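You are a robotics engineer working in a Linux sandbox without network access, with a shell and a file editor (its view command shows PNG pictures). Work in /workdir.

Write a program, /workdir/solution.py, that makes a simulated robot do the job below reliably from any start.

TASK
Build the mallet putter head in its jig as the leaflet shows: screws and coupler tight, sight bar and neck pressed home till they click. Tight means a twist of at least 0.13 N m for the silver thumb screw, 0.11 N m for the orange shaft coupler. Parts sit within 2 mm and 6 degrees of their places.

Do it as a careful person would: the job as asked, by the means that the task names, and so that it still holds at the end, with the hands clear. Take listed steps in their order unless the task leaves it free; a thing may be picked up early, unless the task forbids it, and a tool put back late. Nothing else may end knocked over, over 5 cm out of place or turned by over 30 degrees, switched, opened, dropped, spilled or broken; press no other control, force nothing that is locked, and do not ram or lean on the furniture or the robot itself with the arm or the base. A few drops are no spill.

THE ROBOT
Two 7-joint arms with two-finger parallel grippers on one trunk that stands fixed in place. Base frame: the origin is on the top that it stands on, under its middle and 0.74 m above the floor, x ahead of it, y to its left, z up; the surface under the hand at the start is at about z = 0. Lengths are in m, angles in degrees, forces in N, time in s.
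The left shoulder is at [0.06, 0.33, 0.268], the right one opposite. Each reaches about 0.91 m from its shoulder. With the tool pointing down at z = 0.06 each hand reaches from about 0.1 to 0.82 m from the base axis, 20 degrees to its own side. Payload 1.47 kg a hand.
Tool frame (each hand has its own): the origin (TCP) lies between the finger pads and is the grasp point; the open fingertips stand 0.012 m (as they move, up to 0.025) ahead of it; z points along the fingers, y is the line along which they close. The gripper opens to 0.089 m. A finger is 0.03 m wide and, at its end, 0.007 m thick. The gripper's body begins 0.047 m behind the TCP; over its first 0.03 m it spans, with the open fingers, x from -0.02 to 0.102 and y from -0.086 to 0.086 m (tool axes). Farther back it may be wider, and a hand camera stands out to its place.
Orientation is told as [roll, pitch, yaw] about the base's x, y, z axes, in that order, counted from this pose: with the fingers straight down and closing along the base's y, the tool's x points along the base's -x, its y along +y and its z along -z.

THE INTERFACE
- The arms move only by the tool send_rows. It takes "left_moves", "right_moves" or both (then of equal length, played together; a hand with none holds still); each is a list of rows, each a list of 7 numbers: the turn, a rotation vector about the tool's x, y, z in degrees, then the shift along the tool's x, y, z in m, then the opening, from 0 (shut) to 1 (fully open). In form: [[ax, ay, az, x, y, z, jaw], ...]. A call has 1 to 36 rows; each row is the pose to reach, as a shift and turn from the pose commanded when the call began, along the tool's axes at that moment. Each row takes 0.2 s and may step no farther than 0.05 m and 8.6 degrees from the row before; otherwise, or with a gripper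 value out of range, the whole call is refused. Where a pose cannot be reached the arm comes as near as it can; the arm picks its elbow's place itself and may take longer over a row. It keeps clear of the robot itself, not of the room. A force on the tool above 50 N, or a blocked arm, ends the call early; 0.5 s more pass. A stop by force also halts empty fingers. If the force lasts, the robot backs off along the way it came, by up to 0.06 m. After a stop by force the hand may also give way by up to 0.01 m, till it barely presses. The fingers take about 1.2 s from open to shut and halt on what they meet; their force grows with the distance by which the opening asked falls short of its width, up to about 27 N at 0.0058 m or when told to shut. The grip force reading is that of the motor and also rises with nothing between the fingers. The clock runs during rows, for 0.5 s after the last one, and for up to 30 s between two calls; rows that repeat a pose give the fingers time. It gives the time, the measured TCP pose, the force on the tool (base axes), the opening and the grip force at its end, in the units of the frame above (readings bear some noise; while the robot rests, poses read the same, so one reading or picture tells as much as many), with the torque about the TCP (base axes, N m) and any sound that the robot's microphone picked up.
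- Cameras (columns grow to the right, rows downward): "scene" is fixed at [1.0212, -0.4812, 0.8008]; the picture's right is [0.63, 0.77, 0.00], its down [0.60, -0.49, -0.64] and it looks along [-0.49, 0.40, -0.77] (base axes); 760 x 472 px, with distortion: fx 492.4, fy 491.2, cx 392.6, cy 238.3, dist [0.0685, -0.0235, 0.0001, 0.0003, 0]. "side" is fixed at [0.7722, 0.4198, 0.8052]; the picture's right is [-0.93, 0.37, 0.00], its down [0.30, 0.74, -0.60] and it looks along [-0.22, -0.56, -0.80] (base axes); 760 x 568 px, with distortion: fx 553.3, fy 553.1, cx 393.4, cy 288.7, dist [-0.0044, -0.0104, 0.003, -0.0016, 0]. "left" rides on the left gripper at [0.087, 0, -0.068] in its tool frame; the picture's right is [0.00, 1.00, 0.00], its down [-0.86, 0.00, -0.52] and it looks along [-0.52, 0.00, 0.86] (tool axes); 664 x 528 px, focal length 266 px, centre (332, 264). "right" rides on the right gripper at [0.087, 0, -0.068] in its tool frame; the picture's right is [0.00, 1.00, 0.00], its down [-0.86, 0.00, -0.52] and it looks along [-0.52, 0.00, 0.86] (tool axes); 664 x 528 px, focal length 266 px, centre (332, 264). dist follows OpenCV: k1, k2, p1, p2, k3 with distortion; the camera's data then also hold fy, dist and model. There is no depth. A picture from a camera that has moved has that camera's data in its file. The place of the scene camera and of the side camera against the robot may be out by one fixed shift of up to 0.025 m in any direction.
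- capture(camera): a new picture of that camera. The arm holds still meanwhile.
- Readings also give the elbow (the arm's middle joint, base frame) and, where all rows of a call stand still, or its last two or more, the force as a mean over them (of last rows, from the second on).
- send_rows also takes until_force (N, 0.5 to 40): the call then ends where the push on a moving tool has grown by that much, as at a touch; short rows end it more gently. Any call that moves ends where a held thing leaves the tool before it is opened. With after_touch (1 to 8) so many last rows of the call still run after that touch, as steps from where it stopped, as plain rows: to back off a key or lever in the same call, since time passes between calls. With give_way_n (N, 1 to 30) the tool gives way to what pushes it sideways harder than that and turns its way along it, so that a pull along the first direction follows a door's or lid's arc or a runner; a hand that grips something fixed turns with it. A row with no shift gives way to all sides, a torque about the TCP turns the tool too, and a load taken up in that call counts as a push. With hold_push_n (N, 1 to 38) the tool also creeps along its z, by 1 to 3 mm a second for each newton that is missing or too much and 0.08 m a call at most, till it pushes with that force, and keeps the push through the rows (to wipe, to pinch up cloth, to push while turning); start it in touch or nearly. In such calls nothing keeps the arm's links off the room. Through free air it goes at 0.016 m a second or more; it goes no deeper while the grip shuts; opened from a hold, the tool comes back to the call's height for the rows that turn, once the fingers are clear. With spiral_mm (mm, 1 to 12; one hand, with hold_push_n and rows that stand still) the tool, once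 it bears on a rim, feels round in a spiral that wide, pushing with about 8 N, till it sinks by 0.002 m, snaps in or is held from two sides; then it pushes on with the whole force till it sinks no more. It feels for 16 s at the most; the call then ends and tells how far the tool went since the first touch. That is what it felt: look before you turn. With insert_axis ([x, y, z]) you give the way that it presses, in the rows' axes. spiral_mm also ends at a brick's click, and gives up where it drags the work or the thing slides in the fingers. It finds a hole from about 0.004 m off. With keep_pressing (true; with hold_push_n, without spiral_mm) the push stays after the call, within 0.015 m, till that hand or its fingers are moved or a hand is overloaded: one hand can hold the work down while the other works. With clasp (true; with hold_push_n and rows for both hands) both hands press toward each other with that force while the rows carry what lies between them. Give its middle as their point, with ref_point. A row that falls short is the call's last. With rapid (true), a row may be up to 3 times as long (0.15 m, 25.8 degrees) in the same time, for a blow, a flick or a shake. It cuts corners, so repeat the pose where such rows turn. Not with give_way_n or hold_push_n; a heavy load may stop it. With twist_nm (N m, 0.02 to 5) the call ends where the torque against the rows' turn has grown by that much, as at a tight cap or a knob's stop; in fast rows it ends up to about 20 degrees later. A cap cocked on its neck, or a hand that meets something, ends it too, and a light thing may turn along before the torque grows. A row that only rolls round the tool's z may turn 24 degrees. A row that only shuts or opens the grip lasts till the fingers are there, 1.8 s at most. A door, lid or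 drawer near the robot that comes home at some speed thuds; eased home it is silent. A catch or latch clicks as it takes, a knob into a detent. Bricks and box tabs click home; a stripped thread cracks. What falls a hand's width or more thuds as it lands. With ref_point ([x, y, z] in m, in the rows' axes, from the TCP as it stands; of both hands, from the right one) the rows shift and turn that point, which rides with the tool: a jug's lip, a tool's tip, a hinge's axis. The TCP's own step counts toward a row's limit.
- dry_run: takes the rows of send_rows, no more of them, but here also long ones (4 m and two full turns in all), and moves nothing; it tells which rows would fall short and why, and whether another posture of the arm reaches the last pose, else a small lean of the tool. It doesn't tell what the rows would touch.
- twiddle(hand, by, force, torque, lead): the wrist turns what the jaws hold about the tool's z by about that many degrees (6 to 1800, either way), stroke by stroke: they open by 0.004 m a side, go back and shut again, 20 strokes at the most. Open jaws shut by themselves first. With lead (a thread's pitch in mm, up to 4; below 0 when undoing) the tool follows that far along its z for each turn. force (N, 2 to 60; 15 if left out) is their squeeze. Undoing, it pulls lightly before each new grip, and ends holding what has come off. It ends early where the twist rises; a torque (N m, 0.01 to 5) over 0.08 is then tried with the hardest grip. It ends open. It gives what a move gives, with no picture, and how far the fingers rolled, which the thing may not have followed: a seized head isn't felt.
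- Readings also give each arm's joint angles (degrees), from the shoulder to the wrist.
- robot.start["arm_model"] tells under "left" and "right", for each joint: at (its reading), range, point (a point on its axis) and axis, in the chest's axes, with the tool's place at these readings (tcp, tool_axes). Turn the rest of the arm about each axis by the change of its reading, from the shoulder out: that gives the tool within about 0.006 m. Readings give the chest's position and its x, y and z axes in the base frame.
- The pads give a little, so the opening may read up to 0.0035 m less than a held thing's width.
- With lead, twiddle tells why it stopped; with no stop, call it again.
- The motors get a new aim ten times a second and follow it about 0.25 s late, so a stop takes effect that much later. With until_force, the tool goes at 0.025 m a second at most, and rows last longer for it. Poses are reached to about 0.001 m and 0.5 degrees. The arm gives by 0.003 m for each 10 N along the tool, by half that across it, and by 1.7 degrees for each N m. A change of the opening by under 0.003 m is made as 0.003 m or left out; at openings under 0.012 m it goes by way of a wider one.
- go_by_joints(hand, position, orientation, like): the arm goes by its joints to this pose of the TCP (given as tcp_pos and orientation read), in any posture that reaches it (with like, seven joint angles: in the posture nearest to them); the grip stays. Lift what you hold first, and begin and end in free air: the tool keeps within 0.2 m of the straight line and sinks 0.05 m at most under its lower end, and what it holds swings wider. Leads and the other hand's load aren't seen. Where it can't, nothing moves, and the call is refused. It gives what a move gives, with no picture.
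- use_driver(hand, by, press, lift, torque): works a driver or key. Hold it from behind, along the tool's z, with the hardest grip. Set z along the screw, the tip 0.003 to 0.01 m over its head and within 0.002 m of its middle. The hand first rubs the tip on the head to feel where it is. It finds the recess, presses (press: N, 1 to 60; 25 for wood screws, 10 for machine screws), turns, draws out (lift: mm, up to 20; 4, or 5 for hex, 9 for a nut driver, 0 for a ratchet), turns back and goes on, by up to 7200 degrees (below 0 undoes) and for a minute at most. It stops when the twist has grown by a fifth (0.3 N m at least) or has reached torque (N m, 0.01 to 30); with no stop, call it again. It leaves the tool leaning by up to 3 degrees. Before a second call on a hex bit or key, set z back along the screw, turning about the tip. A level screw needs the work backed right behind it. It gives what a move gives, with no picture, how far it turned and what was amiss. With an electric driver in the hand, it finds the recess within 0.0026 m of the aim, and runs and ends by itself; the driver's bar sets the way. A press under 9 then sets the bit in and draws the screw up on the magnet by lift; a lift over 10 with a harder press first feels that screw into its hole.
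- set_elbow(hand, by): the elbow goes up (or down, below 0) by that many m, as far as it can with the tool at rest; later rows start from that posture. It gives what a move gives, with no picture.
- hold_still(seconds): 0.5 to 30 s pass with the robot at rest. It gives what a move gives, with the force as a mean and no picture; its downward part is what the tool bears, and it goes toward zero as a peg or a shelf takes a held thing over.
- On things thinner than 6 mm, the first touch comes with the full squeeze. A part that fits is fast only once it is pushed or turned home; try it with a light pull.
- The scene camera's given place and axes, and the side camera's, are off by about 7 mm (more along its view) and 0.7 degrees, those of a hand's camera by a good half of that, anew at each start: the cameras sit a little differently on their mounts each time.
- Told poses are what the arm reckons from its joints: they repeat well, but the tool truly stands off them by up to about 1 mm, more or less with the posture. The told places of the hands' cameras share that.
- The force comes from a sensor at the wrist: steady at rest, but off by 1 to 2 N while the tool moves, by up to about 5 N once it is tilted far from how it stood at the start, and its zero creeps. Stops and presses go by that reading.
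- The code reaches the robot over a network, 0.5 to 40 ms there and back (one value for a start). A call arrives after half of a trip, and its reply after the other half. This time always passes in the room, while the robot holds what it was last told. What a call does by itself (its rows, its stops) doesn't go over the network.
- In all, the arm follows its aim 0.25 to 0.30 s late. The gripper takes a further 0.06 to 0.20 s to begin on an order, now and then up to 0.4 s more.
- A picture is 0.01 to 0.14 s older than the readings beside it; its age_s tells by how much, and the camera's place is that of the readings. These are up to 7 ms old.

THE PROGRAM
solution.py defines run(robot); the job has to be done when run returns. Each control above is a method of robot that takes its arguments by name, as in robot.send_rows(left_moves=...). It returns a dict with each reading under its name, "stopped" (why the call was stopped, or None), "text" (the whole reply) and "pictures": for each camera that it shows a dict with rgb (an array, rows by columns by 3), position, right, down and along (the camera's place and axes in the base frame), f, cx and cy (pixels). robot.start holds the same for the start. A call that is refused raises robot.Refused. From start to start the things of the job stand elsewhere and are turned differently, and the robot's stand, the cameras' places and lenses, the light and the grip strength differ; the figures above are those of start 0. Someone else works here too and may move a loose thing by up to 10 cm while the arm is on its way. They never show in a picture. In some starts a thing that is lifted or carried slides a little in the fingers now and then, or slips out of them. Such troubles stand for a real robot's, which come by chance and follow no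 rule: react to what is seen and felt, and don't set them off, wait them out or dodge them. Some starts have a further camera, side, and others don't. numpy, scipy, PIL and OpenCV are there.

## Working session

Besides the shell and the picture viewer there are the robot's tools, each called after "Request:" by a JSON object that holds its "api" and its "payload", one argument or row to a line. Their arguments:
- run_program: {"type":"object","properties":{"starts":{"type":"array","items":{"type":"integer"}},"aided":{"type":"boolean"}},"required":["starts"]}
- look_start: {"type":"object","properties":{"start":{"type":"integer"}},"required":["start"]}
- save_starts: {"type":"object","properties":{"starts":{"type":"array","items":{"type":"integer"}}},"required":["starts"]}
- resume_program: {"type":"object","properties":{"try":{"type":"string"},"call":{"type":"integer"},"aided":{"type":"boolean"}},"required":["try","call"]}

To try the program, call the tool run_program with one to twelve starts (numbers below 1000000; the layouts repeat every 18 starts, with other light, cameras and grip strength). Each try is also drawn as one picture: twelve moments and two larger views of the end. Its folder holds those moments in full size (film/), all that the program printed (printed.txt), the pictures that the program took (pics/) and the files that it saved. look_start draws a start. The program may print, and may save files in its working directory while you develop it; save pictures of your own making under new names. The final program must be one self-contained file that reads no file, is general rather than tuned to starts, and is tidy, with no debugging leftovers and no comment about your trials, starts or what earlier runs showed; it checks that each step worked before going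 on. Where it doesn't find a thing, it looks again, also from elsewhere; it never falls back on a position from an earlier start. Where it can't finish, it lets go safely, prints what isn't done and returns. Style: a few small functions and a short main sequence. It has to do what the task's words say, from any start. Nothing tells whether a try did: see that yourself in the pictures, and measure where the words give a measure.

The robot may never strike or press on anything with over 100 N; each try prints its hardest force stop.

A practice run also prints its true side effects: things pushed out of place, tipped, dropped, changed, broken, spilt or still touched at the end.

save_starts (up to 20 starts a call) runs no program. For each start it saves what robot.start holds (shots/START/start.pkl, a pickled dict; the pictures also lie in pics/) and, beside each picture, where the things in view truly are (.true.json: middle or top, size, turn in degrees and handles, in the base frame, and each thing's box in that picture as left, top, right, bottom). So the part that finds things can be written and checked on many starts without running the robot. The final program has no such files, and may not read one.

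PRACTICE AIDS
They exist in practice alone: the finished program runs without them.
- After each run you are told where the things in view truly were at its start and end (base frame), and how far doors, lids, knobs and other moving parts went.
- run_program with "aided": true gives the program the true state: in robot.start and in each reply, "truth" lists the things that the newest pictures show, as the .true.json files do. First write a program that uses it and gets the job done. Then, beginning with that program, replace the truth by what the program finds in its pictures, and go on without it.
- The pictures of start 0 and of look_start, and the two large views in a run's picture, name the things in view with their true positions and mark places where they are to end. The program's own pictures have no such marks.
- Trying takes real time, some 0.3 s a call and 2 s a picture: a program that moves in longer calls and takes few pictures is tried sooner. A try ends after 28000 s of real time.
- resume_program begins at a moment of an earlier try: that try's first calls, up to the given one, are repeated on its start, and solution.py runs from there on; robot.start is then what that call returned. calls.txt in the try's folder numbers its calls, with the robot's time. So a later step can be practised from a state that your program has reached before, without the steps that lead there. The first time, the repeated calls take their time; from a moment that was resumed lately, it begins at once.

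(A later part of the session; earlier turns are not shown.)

```bash
cd /workdir; cat src/d_vision.py src/e_hand.py
```

```text
# --------------------------------------------------------------------------------------------------------- seeing

FAINT = 160
TABLE = np.stack(np.meshgrid(np.arange(320, 740, 4), np.arange(-660, 660, 4), (7, 16, 24, 50), indexing='ij'), -1)


class Picture:
    """A hand camera's picture, with the tool's pose and the grippers that may stand in the way."""

    def __init__(self, data, tool, mount, grippers=(), white=170):
        self.tool, self.mount, self.grippers, self.white = tool, mount, grippers, white
        self.f, self.centre = data['f'], np.array([data['cx'], data['cy']]) - 0.5
        rgb = cv2.GaussianBlur(data['rgb'].astype(np.float32), (0, 0), 0.7)
        self.rgb, self.size = rgb.astype(np.uint8), np.array(rgb.shape[1::-1])
        tone = rgb / (0.5 * cv2.GaussianBlur(rgb.mean(2), (0, 0), 3)[..., None] + 60)
        self.gx, self.gy = (cv2.Sobel(tone, cv2.CV_32F, *way, scale=1000).astype(np.int16) for way in ((1, 0), (0, 1)))
        self.noise = float(np.median(norm(self.gx[:300:2, ::2], axis=2)))

    @property
    def camera(self):
        return self.tool @ self.mount

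    def pixels(self, points):
        """Where points of the camera's frame show."""
        return points[..., :2] / np.maximum(points[..., 2:], 1) * self.f + self.centre

    def covers(self, points):
        """Which points of the base frame lie in the picture with no gripper in front of them."""
        pixels = self.pixels(moved(inv(self.camera), points))
        seen = ((pixels > 3) & (pixels < self.size - 4)).all(1)
        for tool, boxes in self.grippers:
            seen &= ~boxes_hide(boxes, moved(inv(tool), points), moved(inv(tool), self.camera[:3, 3]))
        return seen

    def colours(self, points):
        """The colours at points of the base frame, given in shape (rows, columns, 3)."""
        return sample(self.rgb, self.pixels(moved(inv(self.camera), points))).astype(np.float32)

    def relative_to(self, T):
        """The same picture with T in place of the base frame."""
        picture = copy.copy(self)
        picture.tool, picture.grippers = inv(T) @ self.tool, [(inv(T) @ tool, boxes) for tool, boxes in self.grippers]
        return picture

    def outline(self, shape, in_camera, others=()):
        """The shape's visible edge samples: their indices, pixels and normals in the picture."""
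        index = shape.seen_from(inv(in_camera)[:3, 3])
        world = moved(self.camera @ in_camera, shape.lifted[index])
        keep = self.covers(world)
        for other, T in others:
            keep &= ~other.hides(moved(inv(T), world), moved(inv(T), self.camera[:3, 3]))
        index = index[keep]
        points = moved(in_camera, shape.points[index])
        pixels = self.pixels(points)
        along = self.pixels(points + shape.along[index] @ in_camera[:3, :3].T) - pixels
        keep = norm(along, axis=1) * points[:, 2] / self.f > 0.3
        return index[keep], pixels[keep], unit(along[keep]) @ [[0, 1], [-1, 0]]

    def edge_maps(self):
        """For each of eight directions, how near a clear edge across it lies to each pixel (0 to 255)."""
        gx, gy = self.gx.astype(np.float32), self.gy.astype(np.float32)
        xx, yy, xy = (np.einsum('ijk,ijk->ij', a, b) for a, b in ((gx, gx), (gy, gy), (gx, gy)))
        strength = np.maximum(np.sqrt(xx + yy) - 2 * self.noise, 0)
        direction = np.round(np.arctan2(2 * xy, xx - yy) * 4 / np.pi).astype(int) % 8
        clear = 255 * strength / (strength + 2 * FAINT)
        maps = [cv2.dilate(clear * (direction == k), np.ones((3, 3))) for k in range(8)]
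        maps = [np.maximum(maps[k], 0.7 * np.maximum(maps[k - 1], maps[k - 7])) for k in range(8)]
        return np.uint8([np.maximum(cv2.blur(m, (3, 3)) - 0.5 * cv2.blur(m, (21, 21)), 0) for m in maps])

    def table(self):
        """The pixels of the grid of points over the table, and which of them show."""
        seen = np.array([self.covers(row) for row in TABLE.reshape(len(TABLE), -1, 3)])
        points = moved(inv(self.camera), TABLE.reshape(*seen.shape, 3))
        return self.pixels(points).astype(np.float32), seen & (norm(points, axis=2) < 1.7 * self.camera[2, 3])

    def table_colour(self):
        colours = sample(self.rgb, self.table[0])[self.table[1]].astype(float)
        warmth = (colours[:, 0] - colours[:, 2]) / (colours.sum(1) + 1)
        return np.median(colours[warmth < np.median(warmth)], 0)

    def likeness(self, look, rgb):
        """How well these pixels of the picture agree with the colour of a look (0 to 1)."""
        mix = np.float32([[1, 0, 1 / 3], [-1, 1, 1 / 3], [0, -1, 1 / 3]])
        off = (np.log(rgb / np.float32(self.white) + 0.08) @ mix - np.float32(look.colour)) / np.float32(look.spread)
        return np.exp(-np.einsum('ijk,ijk->ij', off, off))

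    def explain(self, thing):
        """Takes the edges of a thing that has been found out of the search for the others."""
        _, pixels, normals = self.outline(thing.shape, inv(self.camera) @ thing.T)
        directions = np.round(np.arctan2(normals[:, 1], normals[:, 0]) * 8 / np.pi)
        for k, edges in enumerate(self.edge_maps):
            columns, rows = np.int32(np.round(pixels[(directions - k + 2) % 8 < 5])).T
            mask = np.zeros_like(edges)
            mask[rows, columns] = 1
            edges[cv2.dilate(mask, np.ones((5, 5))) > 0] //= 3

    def edge_strength(self, pixels, normals):
        """How sharply the colour changes across the given normals, at pixels of shape (samples, offsets, 2)."""
        gx, gy = (sample(g, pixels) for g in (self.gx, self.gy))
        nx, ny = normals[:, None, None, 0], normals[:, None, None, 1]
        across, along = norm(gx * nx + gy * ny, axis=2), norm(gy * nx - gx * ny, axis=2)
        return np.maximum(across - along - self.noise, 0)

    def match(self, shape, poses, offsets):
        """A quick score of the shape's edges for each of the poses (rows), shifted by each offset (columns)."""
        T = inv(self.camera) @ poses
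        R, at = T[:, :3, :3], T[:, None, :3, 3]
        index = np.array([shape.few_seen(tuple(way)) for way in np.round(4 * unit((-at @ R)[:, 0] - shape.centre))])
        points = shape.points[index] @ R.transpose(0, 2, 1) + at
        pixels = self.pixels(points)
        along = self.pixels(points + shape.along[index] @ R.transpose(0, 2, 1)) - pixels
        direction = np.round(np.arctan2(along[..., 1], along[..., 0]) * 8 / np.pi + 4).astype(int) % 8
        middle = points.mean((0, 1))
        shifts = self.pixels(middle + offsets @ self.camera[:3, :3]) - self.pixels(middle)
        width, height = self.size
        shown = ((pixels > 0) & (pixels < self.size - 1)).all(2)
        cells = np.intp(np.round(pixels) @ [1, width] + direction * width * height)
        steps = np.intp(np.round(shifts) @ [1, width])
        sums = [self.edge_maps.take(row[keep, None] + steps, mode='clip').sum(0, dtype=np.int32)
                for row, keep in zip(cells, shown)]
        return np.array(sums) / (255 * shape.matched)

    def nearest_edges(self, pixels, normals, reach):
        """For each sample, how far along its normal the best edge lies and how clear it is (0 to 1)."""
        offsets = np.arange(-reach - 1, reach + 1.1, 0.5)
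        strength = self.edge_strength(pixels[:, None] + normals[:, None] * offsets[:, None], normals)
        before, middle, after = strength[:, :-2], strength[:, 1:-1], strength[:, 2:]
        clear = middle / (middle + FAINT) * ((middle >= before) & (middle > after))
        best = np.arange(len(pixels)), np.argmax(clear * np.exp(-(offsets[1:-1] / reach) ** 2), 1)
        fine = (before[best] - after[best]) / (2 * (before + after - 2 * middle)[best] - 1e-9)
        return offsets[1:-1][best[1]] + 0.5 * np.clip(fine, -1, 1), clear[best]


def sample(image, pixels):
    pixels = pixels.astype(np.float32)
    return cv2.remap(image, pixels[..., 0], pixels[..., 1], cv2.INTER_LINEAR)


def boxes_hide(boxes, points, eye):
    """Which points lie behind one of the boxes (rows of low and high corner), seen from the eye."""
    ways = (eye - points)[:, None] + 1e-9
    a, b = (boxes[:, 0] - points[:, None]) / ways, (boxes[:, 1] - points[:, None]) / ways
    enter, leave = np.minimum(a, b).max(2), np.maximum(a, b).min(2)
    return ((enter < leave) & (leave > 0.02) & (leave < 0.9)).any(1)


def adjust(sights, spread, reaches=(6, 4, 3, 2, 1.5, 1.5)):
    """Fits parameters, each zero give or take its spread, so that shapes' edges fall on the pictures' edges.

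    sights(x) lists (picture, shape, the shape's pose in the camera's frame, the things that may hide it).
    Returns the parameters and the share of the edges that was found, for each sight.
    """
    spread = np.array(spread, float)
    x, nudge = np.zeros(len(spread)), np.eye(len(spread)) * 0.01
    for reach in reaches:
        nudged = [sights(x + d) for d in nudge]
        slopes, misses, weights = [], [], []
        for k, (picture, shape, T, others) in enumerate(sights(x)):
            index, pixels, normals = picture.outline(shape, T, others)
            miss, clear = picture.nearest_edges(pixels, normals, reach) if len(index) else (np.zeros(0),) * 2
            ends = np.array([picture.pixels(moved(s[k][2], shape.points[index])) for s in nudged])
            slopes.append(((ends - pixels) * normals).sum(2).T * 100)
            misses.append(miss)
            weights.append(clear)
        J, miss, clear = np.vstack(slopes), np.concatenate(misses), np.concatenate(weights)
        step = np.zeros(len(x))
        for scale in (1, 0.5, 0.3, 0.3):
            weight = clear / (1 + ((miss - J @ step) / (scale * reach)) ** 2) ** 2 / reach ** 2
            step = np.linalg.solve(J.T * weight @ J + np.diag(spread ** -2), J.T * weight @ miss - x / spread ** 2)
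        x = x + step
    found = [clear * np.exp(-((miss - J @ step) / 0.9) ** 2) for J, miss, clear in zip(slopes, misses, weights)]
    return x, found


# --------------------------------------------------------------------------------------------------------- moving

REACH = 715


def upright(at, yaw):
    """The tool's pose with the fingers straight down."""
    return pose(at, (0, 0, yaw)) @ DOWN


def lean_and_yaw(T):
    """Splits a tool's orientation into a yaw with the fingers down, followed by a lean (a rotation vector)."""
    lean = unit(np.cross((0, 0, -1), T[:3, 2])) * angle((0, 0, -1), T[:3, 2])
    flat = pose(turn=-lean) @ T @ DOWN
    return lean, np.degrees(np.arctan2(flat[1, 0], flat[0, 0]))


def wrap(degrees, middle=0.0):
    return (degrees - middle + 180) % 360 - 180 + middle


class Hand:
    """One arm with its gripper and camera."""

    def __init__(self, robot, name):
        self.robot, self.name, self.side = robot, name, 1 if name == 'left' else -1
        self.shoulder = np.array([60, 330 * self.side, 268])
        self.mount, self.white, self.opening, self.other = MOUNT, 170, OPEN, None
        self.yaw, self.part, self.grip, self.clicked = 180 + 90 * self.side, None, None, False
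        self.read(robot.start)

    def read(self, reply):
        self.reply = reply
        self.T = np.eye(4)
        self.T[:3, :3] = Rotation.from_euler('xyz', reply[f'{self.name}_orientation'], degrees=True).as_matrix()
        self.T = self.aim = placed(self.T @ DOWN, np.multiply(reply[f'{self.name}_tcp_pos'], 1000))
        self.width = reply[f'{self.name}_grip_width'] * 1000
        self.joints = reply[f'{self.name}_joint angles']
        self.clicked |= bool(re.search('heard:.*(snap|click)', reply.get('text', '')))
        return reply

    def arm(self, T):
        """The way from the shoulder to the wrist."""
        return moved(T, np.array([0, 0, -247])) - self.shoulder

    def heading(self, T):
        """The arm's direction; the wrist's range of yaw begins and ends there."""
        return np.degrees(np.arctan2(*self.arm(T)[1::-1]))

    def can_reach(self, T):
        return 280 < norm(self.arm(T)) < REACH and abs(wrap(lean_and_yaw(T)[1] - self.heading(T) - 180)) < 160

    def is_at(self, T):
        return norm(self.T[:3, 3] - T[:3, 3]) < 4 and norm(turn_of(inv(T) @ self.T)) < 4

    def is_twisted(self):
        """Whether the arm has drifted far from its natural posture."""
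        return max(abs(self.joints[0] + self.side * self.heading(self.T)), abs(self.joints[2])) > 50

    def within_reach(self, T):
        """The pose, drawn toward the shoulder if it is too far out."""
        way = self.arm(T)
        excess = max(norm(way[:2]) - np.sqrt((REACH - 3) ** 2 - way[2] ** 2), 0)
        return shift(*-excess * unit(way[:2])) @ T

    def path(self, goals, step):
        """The poses, a row apart, on straight lines through the goals, with the wrist kept inside its range."""
        lean, yaw = lean_and_yaw(self.aim)
        last = np.r_[self.aim[:3, 3], lean, wrap(yaw, self.heading(self.T) + 180 + self.side * self.joints[6])]
        for goal in goals:
            lean, yaw = lean_and_yaw(goal)
            near = abs(wrap(yaw - last[6])) < 25
            end = np.r_[goal[:3, 3], lean, wrap(yaw, last[6] if near else self.heading(goal) + 180)]
            change = end - last
            count = int(max(norm(change[:3]), 5.6 * (norm(change[3:6]) + abs(change[6]))) / step) + 1
            for k in *range(1, count + 1), count:
                x = last + change * k / count
                yield pose(x[:3], x[3:6]) @ spin(z=x[6]) @ DOWN
            last = end

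    def move(self, *goals, opening=None, step=45, **options):
        """Moves through the goals, if any, while the fingers go to the opening. Returns why it stopped early."""
        self.opening = self.opening if opening is None else min(opening, OPEN)
        poses = list(self.path(goals or [self.aim], step))
        for start in range(0, len(poses), 36):
            batch = [inv(self.aim) @ T for T in poses[start:start + 36]]
            rows = np.array([[*turn_of(T), *T[:3, 3] / 1000, self.opening / OPEN] for T in batch]).tolist()
            aim = self.aim @ batch[-1]
            if self.read(self.robot.send_rows(**{f'{self.name}_moves': rows}, **options))['stopped']:
                break
            miss = inv(aim) @ self.T
            if norm(miss[:3, 3]) < 1:
                self.aim = aim @ pose(miss[:3, 3] / 3, turn_of(miss) / 3)
        if self.part and self.width < 1.5:
            part, self.part = self.part, None
            part.lose(self.T[:3, 3])
            part.rests = [*part.rests, *ANY_REST][:len(ANY_REST) + 9]
            raise Failed(f'the {part.name} slipped out of the fingers')
        return self.reply['stopped']

    def push(self, force, **options):
        """Presses straight down with this force."""
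        down = (-self.T[2, :3]).tolist()
        self.move(*[self.aim] * 4, hold_push_n=force, **options, **({'insert_axis': down} if options else {}))

    def twiddle(self, by):
        """Runs down the thread that is between the fingers. Returns why it stopped early."""
        return self.read(self.robot.twiddle(hand=self.name, by=by, force=15, lead=0.8))['stopped']

    def wrench(self, torque):
        """Gives what lies between the open fingers one slow stroke. Returns whether the twist rose to the torque."""
        start, opening = self.aim, self.opening
        self.move(opening=0)
        stopped = self.move(self.aim @ spin(z=45), step=8, twist_nm=torque)
        self.move(opening=opening)
        self.move(start)
        return 'torque' in (stopped or '')

    def swing(self, T):
        """Goes to a pose in free air by the joints, which brings the elbow back to its natural place."""
        heading = self.heading(T)
        like = [-self.side * heading, 0, 0, 110, 0, 70, self.side * wrap(lean_and_yaw(T)[1] - heading - 180)]
        orientation = Rotation.from_matrix((T @ DOWN)[:3, :3]).as_euler('xyz', degrees=True)
        self.read(self.robot.go_by_joints(hand=self.name, position=(T[:3, 3] / 1000).tolist(),
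                                          orientation=orientation.tolist(), like=np.array(like).tolist()))

    def look(self):
        data = self.robot.capture(camera=self.name)['pictures'][self.name]
        grippers = [(self.T, gripper_boxes(round(self.width))[:-1]),
                    (self.other.T, gripper_boxes(round(self.other.width)))]
        return Picture(data, self.T, self.mount, grippers, self.white)
```

```bash
cd /workdir; cat src/f_find.py src/g_grip.py
```

```text
# -------------------------------------------------------------------------------------------------------- finding

def grid(*axes):
    return np.stack(np.meshgrid(*axes, indexing='ij'), -1).reshape(-1, len(axes))


def span(half, step):
    return np.arange(-(half // step), half // step + 1) * step


def nudged(T, centre, x):
    """The pose shifted by x[:3] and turned by x[3:] about a point of its own, along the base's axes."""
    turn = pose(turn=x[3:6]) @ T
    return placed(turn, moved(T, centre) + x[:3] - turn[:3, :3] @ centre)


def refine(shape, T, pictures, others=(), spread=(3, 3, 3, 8, 8, 8), reaches=(6, 4, 3, 2, 1.5)):
    """The pose near T at which the shape fits the pictures best, and how well each of its edge samples is found."""
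    views = [(p, inv(p.camera)) for p in pictures]
    x, found = adjust(lambda x: [(p, shape, C @ U, others) for U in [nudged(T, shape.centre, x)] for p, C in views],
                      spread, reaches)
    return nudged(T, shape.centre, x), np.concatenate(found)


def share(found):
    return found.sum() / (len(found) + 10)


def inside(things, points):
    return np.any([points[..., 2] < -1] + [k.shape.holds(moved(inv(k.T), points)) for k in things], 0)


def guesses(shape, rest, at, offsets, pictures, known):
    """The two best (score, pose) of a shape that rests in this way with its lowest point at an offset from at."""
    rest = placed(rest, -rest[:3, :3] @ shape.centre)
    height = -moved(rest, shape.corners)[:, 2].min()
    rest[2, 3] += height
    poses = np.array([pose(at, (0, 0, yaw)) @ rest for yaw in np.arange(0, 360, max(170 / shape.radius, 2))])
    scores = np.mean([p.match(shape, poses, offsets) for p in pictures], 0)
    scores[:, inside(known, offsets + at + (0, 0, 0.7 * height))] = 0
    best = scores.max(1)
    peaks = np.flatnonzero((best >= np.roll(best, 1)) & (best >= np.roll(best, -1)))
    return [(best[k], pose(offsets[scores[k].argmax()]) @ poses[k]) for k in peaks[np.argsort(-best[peaks])][:2]]


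def nearest_views(pictures, at, radius):
    around = np.array([*at[:2], 15.0]) + grid([-1, 1], [-1, 1], [0]) * radius / 2
    pictures = [p for p in pictures if p.covers(around).sum() > 2]
    return sorted(pictures, key=lambda p: norm(p.camera[:3, 3] - around.mean(0)))[:4]


def plausible(thing, T, pictures, known):
    """About 1 if the thing at this pose has its colour in the pictures and is not sunk into anything, else less."""
    skin = moved(T, thing.shape.skin[::len(thing.shape.skin) // 200 + 1])
    inner = 0.7 * skin + 0.3 * moved(T, thing.shape.centre)
    colour = np.mean([p.likeness(thing.look, p.colours(inner[None])) for p in pictures])
    sunk = inside(known, skin[:, None] + 3 * np.array([X, Y, Z, -X, -Y, -Z])).all(1).mean()
    return 1.2 * colour ** 0.4 * np.exp(-12 * sunk) * (1 - inside(known, inner).mean())


def fit(thing, T, pictures, known, **options):
    """Refines a thing's pose T. Returns (score, pose); a score of 1 counts as a find."""
    T, found = refine(thing.shape, T, pictures, [(k.shape, k.T) for k in known], **options)
    edges = found.sum() / (0.7 * len(found) + 0.1 * len(pictures) * (~thing.shape.smooth).sum())
    return edges * plausible(thing, T, pictures, known) / thing.look.enough, T


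def locate(thing, places, pictures, known, tries):
    """The best (score, pose) of a thing that lies near one of the places, on the table or on the known things."""
    shape, starts = thing.shape, []
    ground = np.vstack([np.zeros(3)] + [k.skin for k in known])
    around = span(8, 2) if shape.radius < 20 else span(12, 2) if shape.radius < 90 else span(36, 3)
    for at in places:
        views = nearest_views(pictures, at, shape.radius)
        top = ground[norm(ground[:, :2] - at[:2], axis=1) < 15, 2].max(initial=0) if thing.holds else 0
        offsets = grid(around, around, np.arange(0, min(top, 36) + 3, 4.5))
        for rest in thing.rests if len(views) > 1 else ():
            starts += [(score * plausible(thing, T, views, known), T, views)
                       for score, T in guesses(shape, rest, (*at[:2], 0), offsets, views, known)]
    fits = [fit(thing, T, views, known, reaches=(6, 6, 4, 4, 3, 2, 1.5))
            for _, T, views in sorted(starts, key=first, reverse=True)[:tries]]
    return max(((score * (0.85 + 0.15 * thing.nearness(T[:3, 3])), T) for score, T in fits), key=first,
               default=(0, None))


def spots(thing, pictures, known):
    """The likeliest places of a thing: with its colour and unexplained edges in all pictures, and not far off."""
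    votes = views = 0
    for p in pictures:
        vote = p.likeness(thing.look, p.rgb)
        if norm(thing.look.colour[:2]) < 0.2:
            vote *= cv2.GaussianBlur(cv2.subtract(p.edge_maps.max(0), 20), (0, 0), 1.5) / 100
        pixels, seen = p.table
        votes, views = votes + seen * np.log(sample(cv2.GaussianBlur(vote, (0, 0), 3), pixels) + 0.05), views + seen
    votes = np.exp((votes - 3) / (views + 1)).reshape(TABLE.shape[:3]) - 0.05
    votes[inside(known, TABLE)] = 0
    votes = cv2.GaussianBlur(votes.max(2), (0, 0), thing.shape.radius / 14, borderType=cv2.BORDER_CONSTANT)
    places = TABLE[:, :, 0]
    votes *= thing.nearness(places)
    while votes.max() > 0.003:
        at = places.reshape(-1, 3)[votes.argmax(), :2]
        votes[norm(places[..., :2] - at, axis=2) < max(18, thing.shape.radius / 2.5 - 10)] = 0
        yield at


def find(thing, pictures, known):
    """The best (score, pose) of a thing anywhere in the pictures."""
    places, best = spots(thing, pictures, known), (0, None)
    for count in (3, 5, 8, 12, 12):
        if best[0] < 1.15:
            best = max(best, locate(thing, itertools.islice(places, count), pictures, known, 6), key=first)
    if best[0]:
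        best = max(best, locate(thing, [moved(best[1], thing.shape.centre)], pictures, known, 12), key=first)
    return best


def cut_corners(T, picture):
    """How much is missing from the two corners at the lower edge of a strip that lies flat with the pose T."""
    insets = (-1.5, -1.5), (2.5, 2.5), (0.45, 2.5), (2.5, 0.45), (0.45, 0.45)
    corners = moved(T, np.array([[(2.5 * np.sign(T[2, 0]), end * (29 - y), z) for y, z in insets] for end in (-1, 1)]))
    for points in corners:
        if picture.covers(points).all():
            outside, within, *edge = picture.colours(points[None])[0]
            a, b, corner = np.clip((edge - outside) @ (within - outside) / (norm(within - outside) ** 2 + 100), 0, 1)
            yield a * b - corner


def seam_depth(T, picture):
    """How dark the groove is that runs along the underside of the insert, if that has the pose T."""
    points = grid(2.5 + span(1.7, 0.2), span(20, 2), [0]).reshape(-1, 21, 3)
    shade = np.log(picture.colours(moved(T, points)).mean((1, 2)) + 1)
    return (np.minimum(np.maximum.accumulate(shade), np.maximum.accumulate(shade[::-1])[::-1]) - shade).max()


def right_way_up(shape, T, pictures):
    """Of the two poses that fit a strip's outline, the one with its lower edge where the bevel is."""
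    upper, lower = sorted((T, T @ pose((0, 0, 16), (180, 0, 0))), key=lambda U: -U[2, 2])
    if upper[2, 2] < 0.7:
        return max(upper, lower, key=lambda U: np.mean([0, *(c for p in pictures for c in cut_corners(U, p))]))
    return lower if shape is INSERT and np.median([seam_depth(lower, p) for p in pictures]) > 0.033 else upper


def in_fingers(part, T, views):
    """The best (score, pose) of a held part that may have slid from the pose T, all in the tool's frame."""
    fits = []
    for x, z, tilt in grid((0, 3, -3), (0, 3, 6), (0, 15, -15)):
        start = nudged(T, part.shape.centre, np.array([x, 0, z, 0, tilt, 0]))
        score, U = fit(part, start, views, [], spread=(1.5, 1, 2, 1.5, 4, 1.5))
        fits.append((score * (0.82 if x or z or tilt else 1), U))
    return max(fits, key=first)


def calibrate_by_fingers(picture):
    """The camera's true place on its hand, from the open fingers in one of its pictures."""
    picture.grippers, grippers = (), picture.grippers
    best = []
    for depth in span(16, 4):
        T = picture.tool @ pose(depth * MOUNT[:3, 2]) @ spin(x=90)
        offsets = grid(span(14, 1), span(14, 1), [0]) @ picture.camera[:3, :3].T
        scores = picture.match(FINGERS, T[None], offsets)[0]
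        best.append((scores.max(), pose(offsets[scores.argmax()]) @ T))
    fits = [refine(FINGERS, T, [picture], spread=(3, 3, 3, 0.3, 0.3, 0.3))
            for _, T in sorted(best, key=lambda b: -b[0])[:3]]
    T, found = max(fits, key=lambda fit: share(fit[1]))
    picture.grippers = grippers
    return share(found), spin(x=90) @ inv(T) @ picture.camera


def calibrate_by_jig(mount, T, pictures):
    """Improves the camera's place on its hand, and the jig's pose T on the table, with pictures from all round."""
    T, bare = levelled(placed(T, (*T[:2, 3], 0))), [copy.copy(p) for p in pictures[::3]]
    for picture in bare:
        picture.grippers = ()

    def sights(x):
        in_camera, jig = inv(mount @ pose(x[:3], x[3:6])), T @ pose(x[6:9], x[9:])
        return ([(p, JIG, in_camera @ inv(p.tool) @ jig, ()) for p in pictures]
                + [(p, FINGERS, in_camera @ spin(x=90), ()) for p in bare])

    x, _ = adjust(sights, (1, 1, 1, 0.3, 0.3, 0.3, 3, 3, 0.1, 0.02, 0.02, 1))
    return mount @ pose(x[:3], x[3:6]), T @ pose(x[6:9], x[9:])


# ------------------------------------------------------------------------------------------------ choosing a grip

# A grip's tool is the tool's pose in the part's frame; with a final grip the part can be put into its place.
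Grip = collections.namedtuple('Grip', 'cost tool width opening final')
CORNERS = grid([0, 1], [0, 1], [0, 1])
BOX_EDGES = np.array([p for p in grid(*[np.linspace(0, 1, 9)] * 3) if (p % 1 == 0).sum() > 1])


def gap(boxes, tool, points):
    """How near the points come to the boxes of a gripper, up to 4 mm."""
    local = moved(inv(tool), points)
    local = local[(local[:, 2] < -42) | ((abs(local[:, 0]) < 21) & (local[:, 2] < 29))][:, None]
    off = np.maximum(np.maximum(boxes[:, 0] - local, local - boxes[:, 1]), 0)
    return np.sqrt(np.einsum('ijk,ijk->ij', off, off).min(initial=16))


def edge_points(boxes):
    return (boxes[:, :1] + BOX_EDGES * (boxes[:, 1:] - boxes[:, :1])).reshape(-1, 3)


def lowest(boxes, tool):
    return moved(tool, boxes[:, CORNERS, [0, 1, 2]])[..., 2].min()


def room(boxes, tool, points, floor=0.0):
    """How near a gripper comes to the points and to the table."""
    low = lowest(boxes, tool)
    return min(low - floor + 0.5, gap(boxes, tool, points[points[:, 2] > low - 4])) if low > floor else 0


def surroundings(things, at):
    """The points of the things that a gripper at this place might touch."""
    points = np.vstack([np.zeros((0, 3))] + [thing.skin for thing in things])
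    return points[(points[:, 2] > 1) & (norm(points[:, :2] - at[:2], axis=1) < 40 + 2 * points[:, 2])]


def awkward(hand, tool):
    """A cost for an arm's pose; the camera is to keep away from the leaflet behind the work."""
    return (abs(wrap(lean_and_yaw(tool)[1] - 180)) / 110) ** 4 if hand.can_reach(tool) else np.inf


def down_of(axis):
    """The direction in a part's frame from which the tilt of fingers that close along this axis is counted."""
    return -X if axis[2] else -Z


@functools.cache
def grips(part, hold, tilt):
    """The grips on one of a part's holds with the fingers tilted by so much from the part's own 'down'."""
    axis, width, point = part.holds[hold]
    z, found = pose(turn=axis * tilt)[:3, :3] @ down_of(axis), []
    for flip, aside, depth in grid((1, -1), (0, 5, -5, 9, -9, 11, -11, 12.5, -12.5, 14, -14), (4.5, 3, 1.5, 0, -1.5)):
        tool = np.eye(4)
        tool[:3, :3] = np.c_[np.cross(axis * flip, z), axis * flip, z]
        tool[:3, 3] = point + tool[:3, :3] @ (aside, 0, depth - fingertip(width))
        skin = moved(inv(tool), part.shape.skin)
        if gap(gripper_boxes(width), AS_IS, skin[abs(skin[:, 1]) > width / 2 + 0.3]) > 0.8:
            final = hold == 0 and depth > 0 and (tilt == aside == 0 if part.torque else abs(tilt) < 30)
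            slant = (tilt / 8) ** 2 if final else 3 + (((tilt + 45) % 90 - 45) / 18) ** 2
            cost = (aside / 7) ** 2 + (4.5 - depth) ** 2 / 2 + slant
            found += [Grip(cost + (8 - play) / 3, tool, width, max(width + play, 12.5), final) for play in (8, 5)]
    return sorted(found, key=first)


def options(part):
    """(cost, the part's pose up to its symmetry, grip) for all grips from about above, the best first."""
    found = []
    for symmetry, (hold, (axis, _, _)) in itertools.product(part.symmetries, enumerate(part.holds)):
        T = part.T @ symmetry
        steepest = np.degrees(np.arctan2(-T[2, :3] @ np.cross(axis, down_of(axis)), -T[2, :3] @ down_of(axis)))
        for tilt in range(-174, 181, 6):
            lean = np.degrees(np.arccos(np.cos(np.radians(tilt - steepest)) * norm(np.cross(T[2, :3], axis)) * 0.9999))
            if lean < 32 and (tilt == 0 if axis[2] else tilt % 12 == 0 or (tilt + 6) % 90 < 13):
                found += [(grip.cost + (lean / 15) ** 2, T, grip) for grip in grips(part, hold, tilt)]
    return sorted(found, key=first)


@functools.cache
def second_grip(part, tool, width):
    """The cost of passing a part on, and the other hand's (symmetry, final grip), if there is one."""
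    best, tool, giver = (np.inf, None), np.reshape(tool, (4, 4)), gripper_boxes(width + 8, width)
    takers = [grip for grip in grips(part, 0, 0) if grip.final and grip.cost < 3.1 and grip.opening > grip.width + 7]
    taker = gripper_boxes(takers[0].opening, takers[0].width)
    giver_edges, taker_edges = edge_points(giver), edge_points(taker)
    for grip, symmetry in itertools.product(takers, [s for s in part.symmetries if abs(s[0, 0]) > 0.99]):
        between = inv(tool) @ symmetry @ grip.tool
        cost = grip.cost + 1 + between[2, 0] + 30 * max(between[2, 2], 0)
        if cost < best[0] and gap(giver, inv(between), taker_edges[:len(BOX_EDGES)]) > 0.9:
            space = min(gap(giver, inv(between), taker_edges), gap(taker, between, giver_edges))
            if space > 0.9:
                best = min(best, (cost + 2 * max(2 - space, 0), (symmetry, grip)), key=first)
    return best


def choose_grip(hand, part, things):
    """The best (cost, part's pose, grip, other hand's grip if it has to be turned over) for a part where it lies."""
    points, floor = surroundings(things, part.centre), min(part.skin[:, 2].min() - 0.25, 0)
    beside = points[points[:, 2] > part.skin[:, 2].min() + 3] - part.centre
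    best, aside = (np.inf, None, None, None), 7 if norm(beside[:, :2], axis=1).min(initial=99) < 45 else 25
    for cost, T, grip in options(part):
        if cost > best[0]:
            break
        space = room(gripper_boxes(grip.opening, grip.width), T @ grip.tool, points, floor)
        cost += 2 * max(3 - space, 0) ** 2 + awkward(hand, T @ grip.tool) if space > 0.9 else np.inf
        if cost < best[0]:
            passing, second = (0, None) if grip.final else second_grip(part, tuple(grip.tool.flat), grip.width)
            best = min(best, (cost + passing, T, grip, second), (cost + aside, T, grip, None), key=first)
    return best
```

```bash
cd /workdir; cat src/h_job.py src/z_run.py
```

```text
# -------------------------------------------------------------------------------------------------------- the job

class Job:
    """The two hands and what they know of the table."""

    def __init__(self, robot):
        self.left, self.right = self.hands = Hand(robot, 'left'), Hand(robot, 'right')
        self.left.other, self.right.other = self.right, self.left
        self.things = make_things()
        self.jig, self.weight_board, self.neck_board, *self.parts = self.things
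        self.troubles = Failed, robot.Refused

    def known(self, but=None):
        return [thing for thing in self.things if thing.T is not None and thing is not but]

    def hand_for(self, *places):
        """The hand that has to stretch least for these places."""
        return min(self.hands, key=lambda hand: max(norm(hand.arm(upright(at, 0))) for at in places))

    def holder(self):
        return next((hand for hand in self.hands if hand.part), None)

    # Getting about

    def clear_height(self, hand, start, goal):
        """How high the TCP has to stay between two poses for the gripper and its load to pass over everything."""
        points = np.vstack([np.zeros((1, 3))] + [thing.skin[::17] for thing in self.known()])
        line = np.linspace(start[:2, 3], goal[:2, 3], 12)
        away = norm(points[:, None, :2] - line, axis=2).min(1)
        top = (points[:, 2] - np.interp(away, (65, 80, 130, 150), (0, 30, 30, 200))).max(initial=0)
        load = moved(inv(hand.grip.tool), hand.part.shape.corners) if hand.part else np.zeros((1, 3))
        body = np.vstack([edge_points(gripper_boxes(16)), load])
        return top + 12 - min((body @ T[2, :3]).min() for T in (start, goal))

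    def way(self, hand, goal):
        """The poses that take a hand up, over and down to a goal."""
        z = self.clear_height(hand, hand.aim, goal)
        return [placed(T, (*T[:2, 3], z)) for T in (hand.aim, goal) if T[2, 3] < z - 1] + [goal]

    def travel(self, hand, goal, **options):
        if hand.move(*self.way(hand, goal), **options) or not hand.is_at(goal):
            raise Failed(f'the {hand.name} hand did not get where it was to go')

    def park(self, hand):
        """Takes a hand out of the other one's way, with the arm in its natural posture."""
        goal = upright((500, self.jig.centre[1] + hand.side * 370, 300), hand.yaw)
        if not hand.is_at(goal):
            hand.move(*self.way(hand, goal))
            if hand.is_twisted() or not hand.is_at(goal):
                hand.swing(goal)

    # Looking

    def view(self, hand, T):
        """A picture from this pose of the tool, or from as near to it as is safe."""
        T = hand.within_reach(placed(T, (*T[:2, 3], max(T[2, 3], self.clear_height(hand, T, T)))))
        if hand.move(*self.way(hand, T), opening=None if hand.part else OPEN):
            raise Failed(f'the {hand.name} hand was stopped')
        return hand.look()

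    def set_up(self):
        """Finds the jig with each hand, and on each side a board with its parts."""
        for hand in self.hands:
            hand.move(placed(hand.T, np.maximum(hand.T[:3, 3], (450, -np.inf, 330))), opening=OPEN)
            hand.swing(upright((500, hand.side * 400, 300), hand.yaw))
        sides = (self.right, self.weight_board, self.parts[:7]), (self.left, self.neck_board, self.parts[7:])
        for hand, board, parts in sides:
            self.calibrate(hand)
            pictures = self.sweep(hand, self.jig.centre[1] + hand.side * 230, hand.yaw)
            self.identify(board, pictures)
            for part in sorted(parts, key=lambda part: (part.shape.radius < 35, -norm(part.look.colour))):
                part.near = None if board.T is None else board.centre
                self.identify(part, pictures)
            self.park(hand)
        for thing in self.things:
            if thing.T is None:
                self.search(thing)

    def calibrate(self, hand):
        """Finds the jig, and where exactly the camera sits on its hand."""
        for middle in 40, 190, -110:
            pictures = [self.view(hand, upright((x, middle + hand.side * y, 250), hand.yaw))
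                        for x, y in ((470, 110), (580, 0))]
            hand.white = pictures[0].table_colour()
            hand.mount = max((calibrate_by_fingers(p) for p in pictures), key=first)[1]
            for picture in pictures:
                picture.mount, picture.white = hand.mount, hand.white
            score, T = find(self.jig, pictures, [])
            if score > 1:
                pictures += [self.view(hand, upright((T[0, 3] + x, T[1, 3] + hand.side * y, 130), hand.yaw))
                             for x, y in ((60, -70), (-50, -70), (-50, 30), (60, 30))]
                hand.mount, self.jig.T = calibrate_by_jig(hand.mount, T, pictures)
                return
        raise Failed('the jig is not in sight')

    def sweep(self, hand, y, yaw):
        """Pictures from a zigzag over a stretch of the table, with the known things taken out of the search."""
        pictures = [self.view(hand, upright((620 - 150 * (k % 2), y + hand.side * 60 * (k - 3), 130), yaw))
                    for k in range(7)]
        for picture, thing in itertools.product(pictures, self.known()):
            picture.explain(thing)
        return pictures

    def identify(self, thing, pictures):
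        score, T = find(thing, pictures, self.known())
        if score > 0.95:
            thing.T = T
            for picture in pictures:
                picture.explain(thing)

    def search(self, thing):
        """Looks for a thing where it was last, then on both sides of the jig, then all again from another side."""
        middle = self.jig.centre
        last = middle if thing.near is None else thing.near
        nearest = self.hand_for((*last[:2], 0))
        stretches = [(nearest, np.clip(last[1], -450, 450))]
        stretches += [(hand, middle[1] + hand.side * 230) for hand in (nearest, nearest.other)]
        for turn, (hand, y) in itertools.product((0, 90), stretches):
            self.park(hand.other)
            self.identify(thing, self.sweep(hand, y, hand.yaw - hand.side * turn))
            if thing.T is not None:
                return

    def look_closely(self, hand, part, yaw):
        """Measures a part from three sides."""
        around = upright(part.centre + (0, 0, 55), yaw)
        pictures = [self.view(hand, around @ shift(x, y)) for x, y in ((-70, 45), (-70, -45), (0, 0))]
        score, T = locate(part, [part.centre], pictures, self.known(part), 10)
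        if score < 0.8:
            part.lose(part.centre)
            raise Failed(f'the {part.name} is no longer where it was')
        if np.radians(norm(turn_of(levelled(T) @ inv(T)))) * part.shape.radius < 1.2:
            T = levelled(T @ pose(part.shape.centre)) @ pose(-part.shape.centre)
        part.T = right_way_up(part.shape, T, pictures) if part.shape in (INSERT, DAMPER) else T

    def look_at_load(self, hand, views):
        """The pose of a hand's part in its tool's frame, from pictures relative to that tool."""
        if abs(hand.width - hand.grip.width) > 4:
            hand.grip = hand.grip._replace(final=False)
            raise Failed(f'the {hand.part.name} has shifted in the fingers')
        score, T = in_fingers(hand.part, inv(hand.grip.tool), views)
        return T if score > 0.6 else inv(hand.grip.tool)

    # Taking

    def close_on(self, hand, part, T, grip):
        """Brings the open fingers round a part with the pose T and shuts them."""
        tool = T @ grip.tool
        hand.move(tool, until_force=5)
        part.lose(tool[:3, 3])
        if norm(hand.T[:3, 3] - tool[:3, 3]) < 2.5:
            hand.move(opening=0)
            if -4 < hand.width - grip.width < 1.5:
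                miss = inv(tool) @ hand.T
                hand.part, hand.grip = part, grip._replace(tool=grip.tool @ shift(miss[0, 3], 0, miss[2, 3]))
                return
        hand.move(opening=grip.opening)
        raise Failed(f'the fingers missed the {part.name}')

    def pick_up(self, part):
        """Picks a part up where it lies. Returns the hand, and the other hand's grip if it has to be turned."""
        hand = self.hand_for(part.centre, part.seat[:3, 3])
        if not hand.can_reach(upright(part.centre, 180)):
            hand = hand.other
        self.park(hand.other)
        _, T, grip, _ = choose_grip(hand, part, self.known(part))
        self.look_closely(hand, part, lean_and_yaw(T @ grip.tool)[1] if grip else hand.yaw)
        _, T, grip, second = choose_grip(hand, part, self.known(part))
        if not grip:
            raise Failed(f'there is no room to take hold of the {part.name}')
        self.travel(hand, T @ grip.tool @ shift(z=-25), opening=grip.opening)
        self.close_on(hand, part, T, grip)
        part.home = part.jammed = False
        hand.move(shift(z=20) @ hand.aim, step=10)
        return hand, second

    def let_go(self, hand):
        """Opens the fingers and draws them back; the part stays where it is."""
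        hand.part.T, hand.part = hand.T @ inv(hand.grip.tool), None
        hand.move(opening=hand.grip.opening)
        hand.move(hand.aim @ shift(z=-40), step=15)

    def put_aside(self, hand):
        """Puts the part in a hand down, level, where there is room all round it."""
        self.park(hand.other)
        hands = self.hands if hand.grip.final else [hand]
        places = np.array([at for at in grid(np.arange(460, 661, 15), span(600, 15), [90])
                           if all(norm(h.arm(upright(at, 0))) < REACH - 25 for h in hands)])[:, :2]
        taken = np.vstack([thing.skin[::17, :2] for thing in self.known()])
        free = np.array([norm(taken - at, axis=1).min() for at in places])
        room_needed = hand.part.shape.radius + 45
        at = places[np.argmax(np.minimum(free, room_needed) - norm(places - hand.T[:2, 3], axis=1) / 30)]
        T = levelled(hand.aim @ inv(hand.grip.tool))
        load = moved(T, hand.part.shape.corners)
        tool = shift(*at - load[:, :2].mean(0), -load[:, 2].min()) @ T @ hand.grip.tool
        self.travel(hand, shift(z=12) @ tool)
        hand.move(shift(z=-3) @ tool, until_force=2.5)
        self.let_go(hand)

    def meeting(self, giver, between):
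        """The giver's pose over the jig for passing a part to a hand that has this pose in the giver's frame."""
        across, choices = unit(between[:3, 2] - Z) * giver.side, []
        for roll in range(0, 360, 30):
            T = spin(y=roll) @ pose(turn=unit(np.cross(across, Y) + (1e-6, 0, 0)) * angle(across, Y))
            tools = (giver, T), (giver.other, T @ between)
            over = shift(*self.jig.centre)
            height = max(self.clear_height(hand, over @ tool, over @ tool) - tool[2, 3] for hand, tool in tools)
            at = shift(max(self.jig.centre[0], 500), self.jig.centre[1], max(height + 30, 150))
            cost = sum(awkward(hand, at @ tool) + 10 * (1 + tool[2, 2]) ** 2 for hand, tool in tools) + height / 50
            choices.append((cost, at @ T))
        return min(choices, key=first)[1]

    def hand_over(self, giver, symmetry, grip):
        """Passes the part to the other hand, which takes it by its top."""
        taker, part, views = giver.other, giver.part, []
        self.travel(giver, self.meeting(giver, inv(giver.grip.tool) @ symmetry @ grip.tool))
        tool = giver.T @ inv(giver.grip.tool) @ symmetry @ grip.tool
        self.travel(taker, tool @ shift(z=-90), opening=OPEN)
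        for x, y, z in (20, 40, -55), (20, -40, -55), (0, 0, -30):
            taker.move(tool @ shift(x, y, z))
            views.append(taker.look().relative_to(giver.T))
        giver.move()
        T = giver.T @ self.look_at_load(giver, views) @ symmetry
        taker.move(T @ grip.tool @ shift(z=-20), opening=grip.opening)
        self.close_on(taker, part, T, grip)
        self.let_go(giver)
        part.T = None
        giver.move(giver.aim @ shift(z=-50))
        self.park(giver)
        if taker.is_twisted():
            self.park(taker)
        return taker

    def fetch(self, part):
        """Returns the hand that holds the part ready to go in."""
        for _ in range(4):
            hand, second = (self.holder(), None) if self.holder() else self.pick_up(part)
            if second:
                hand = self.hand_over(hand, *second)
            if hand.grip.final and self.place_for(hand, part, hand.grip)[0] is not None:
                return hand
            self.put_aside(hand)
        raise Failed(f'the {part.name} cannot be turned upright')

    # Putting in

    def place_for(self, hand, part, grip):
        """Which of its like poses a part held by this grip is to have, and how far the fingers have to stop short."""
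        points, boxes = surroundings(self.known(part), part.seat[:3, 3]), gripper_boxes(grip.opening, grip.width)
        best = np.inf, None, None
        for symmetry in [s for s in part.symmetries if s[2, 2] > 0]:
            tool = part.seat @ symmetry @ grip.tool
            cost = sum(awkward(hand, shift(z=part.rim + 8) @ tool @ spin(z=z)) for z in (0, 60 * bool(part.torque)))
            for short in range(int(part.rim)) if cost < best[0] else ():
                if room(boxes, shift(z=short) @ tool, points) > 0.9:
                    best = min(best, (cost + short, symmetry, short), key=first)
                    break
        return best[1:]

    def line_up(self, hand):
        """Holds the part just over its seat. Returns the tool's pose with the part home, and the height to let go."""
        part, base = hand.part, hand.part.base
        over = shift(z=part.rim + 10) @ part.seat @ self.place_for(hand, part, hand.grip)[0] @ hand.grip.tool
        pictures = [self.view(hand, over @ shift(x, y)) for x, y in ((-60, 40), (-60, -40), (0, 0))]
        others = [(thing.shape, thing.T) for thing in self.known(base)]
        T, _ = refine(base.shape, base.T, pictures, others, (2, 2, 1, 0.1, 0.1, 2))
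        base.T = levelled(placed(T, (*T[:2, 3], base.T[2, 3])))
        T = self.look_at_load(hand, [pictures[-1].relative_to(hand.T)])
        slide = hand.grip.tool @ T
        if norm(moved(slide, part.shape.centre) - part.shape.centre) > 2.2 or norm(turn_of(slide)) > 8:
            hand.grip = hand.grip._replace(tool=inv(T))
        symmetry, short = self.place_for(hand, part, hand.grip)
        if symmetry is None:
            raise Failed(f'there is no room to put the {part.name} in')
        tool = part.seat @ symmetry @ hand.grip.tool
        self.travel(hand, shift(z=part.rim + 4) @ tool)
        return tool, short

    def put_in(self, hand):
        """Lowers the part into its seat, feeling for the opening if it meets the rim, and fastens it."""
        part = hand.part
        tool, short = self.line_up(hand)
        limit, hand.clicked = tool[2, 3] + max(short, part.catch) + 1.8, False
        hand.move(shift(z=short) @ tool, until_force=4)
        if hand.T[2, 3] > limit:
            hand.push(8, spiral_mm=4)
        if hand.T[2, 3] > max(limit, tool[2, 3] + part.rim - 7):
            raise Failed(f'the {part.name} did not go in')
        if part.torque:
            part.T, hand.part = part.seat, None
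            self.tighten(hand, part, tool, hand.grip.opening)
        else:
            for force in (22, 30, 38) if part.catch else ():
                if not hand.clicked:
                    hand.push(force)
            part.home = hand.clicked if part.catch else not short and hand.T[2, 3] < limit
            self.let_go(hand)

    def tighten(self, hand, part, tool, opening):
        """Runs the held thread down and tightens it with strokes that may slip, then proves it with a lighter one."""
        hand.push(3)
        for count, by in enumerate((360, 720, 720, 720, 720)):
            stopped = hand.twiddle(by)
            hand.move(tool @ shift(z=2.5), opening=opening + 2)
            if stopped or count > 2:
                part.home = any(hand.wrench(factor * part.torque) for factor in (1.6, 1.6, 1.6, 1.05))
            if part.home:
                return hand.move(hand.aim @ shift(z=-40), step=15)
        raise Failed(f'the {part.name} did not get tight')

    def tighten_again(self, hand, part):
        grip = grips(part, 0, 0)[0]
        symmetry, _ = self.place_for(hand, part, grip)
        if symmetry is None:
            raise Failed(f'the {part.name} is out of reach')
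        tool = part.seat @ symmetry @ grip.tool
        self.travel(hand, shift(z=35) @ tool, opening=grip.opening)
        hand.move(shift(z=max(part.height - 2, 0)) @ tool, until_force=5)
        hand.move(opening=0)
        self.tighten(hand, part, tool, grip.opening)

    def press_down(self, hand, part):
        """Presses on a part with the shut fingers, and feels whether it is down."""
        corners = part.shape.corners
        at = moved(part.seat, corners[corners[:, 2] == part.shape.high[2]].mean(0)) + fingertip(0) * Z
        points = surroundings(self.known(part), at)
        tool = min((upright(at, yaw) for yaw in range(0, 360, 15)),
                   key=lambda T: awkward(hand, T) - 10 * room(gripper_boxes(0), shift(z=1.5) @ T, points))
        self.travel(hand, shift(z=part.height + 8) @ tool, opening=0)
        hand.clicked = False
        hand.move(shift(z=-2) @ tool, until_force=4)
        for force in 10, 22, 30, 38:
            if not hand.clicked and (part.catch or hand.T[2, 3] > at[2] + 1.3):
                hand.push(force)
        part.home = hand.clicked or hand.T[2, 3] < at[2] + 1.3
        hand.move(shift(z=40) @ hand.aim, step=15)
        if not part.home:
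            part.jammed = not part.catch
            raise Failed(f'the {part.name} does not go down')

    def check(self, hand, part):
        """Looks whether a part is in its seat, and how high."""
        over = upright(part.seat[:3, 3] + (part.shape.high[2] + 45) * Z, wrap(lean_and_yaw(hand.aim)[1], 180))
        if not hand.can_reach(over):
            over = upright(over[:3, 3], hand.yaw)
        pictures = [self.view(hand, over @ shift(x, y)) for x, y in ((-30, 45), (-30, -45), (10, 0))]
        score, part.T = max((fit(part, shift(z=z) @ part.seat, pictures, self.known(part), spread=(1, 1, 3, 2, 2, 2))
                             for z in range(0, int(part.rim) + 1, 3)), key=first)
        part.home &= part.height < 4
        if score < 0.55 or part.height == np.inf:
            part.home = False
            part.lose(part.centre)
            raise Failed(f'the {part.name} is not in its seat')

    # The steps

    def recover(self, part, regrip):
        """Takes both hands away after a failure, and finds the part again if it is lost."""
        for hand in self.hands:
            if hand.T[2, 3] < 280:
                hand.move(hand.T @ shift(z=-45), step=15)
        for hand in self.hands:
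            self.park(hand)
            if hand.part and regrip:
                hand.grip = hand.grip._replace(final=False)

    def step(self, part):
        """Brings a part home from wherever it is."""
        if part.T is None and not self.holder():
            self.search(part)
            if part.T is None:
                raise Lost(f'the {part.name} cannot be found')
        if part.height == np.inf or part.jammed:
            hand = self.fetch(part)
            self.put_in(hand)
        else:
            hand = self.hand_for(part.seat[:3, 3])
            self.park(hand.other)
        if not (part.home and part.catch):
            self.check(hand, part)
        if not part.home:
            (self.tighten_again if part.torque else self.press_down)(hand, part)
        part.T = part.seat

    def assemble(self, part):
        for attempt in range(9):
            try:
                if attempt:
                    self.recover(part, regrip=attempt % 3 == 0)
                return self.step(part)
            except self.troubles as trouble:
                if attempt == 8 or isinstance(trouble, Lost):
                    raise

    def leave(self):
        """Puts down what is still held and takes both hands clear."""
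        with contextlib.suppress(*self.troubles):
            if self.holder():
                self.put_aside(self.holder())
        for hand in self.hands if self.jig.T is not None else ():
            with contextlib.suppress(*self.troubles):
                self.park(hand)


def run(robot):
    job = Job(robot)
    try:
        job.set_up()
        for part in job.parts:
            job.assemble(part)
    except job.troubles as trouble:
        print(f'Stopped, as {trouble}. Not done:', ', '.join(part.name for part in job.parts if not part.home))
    job.leave()
```

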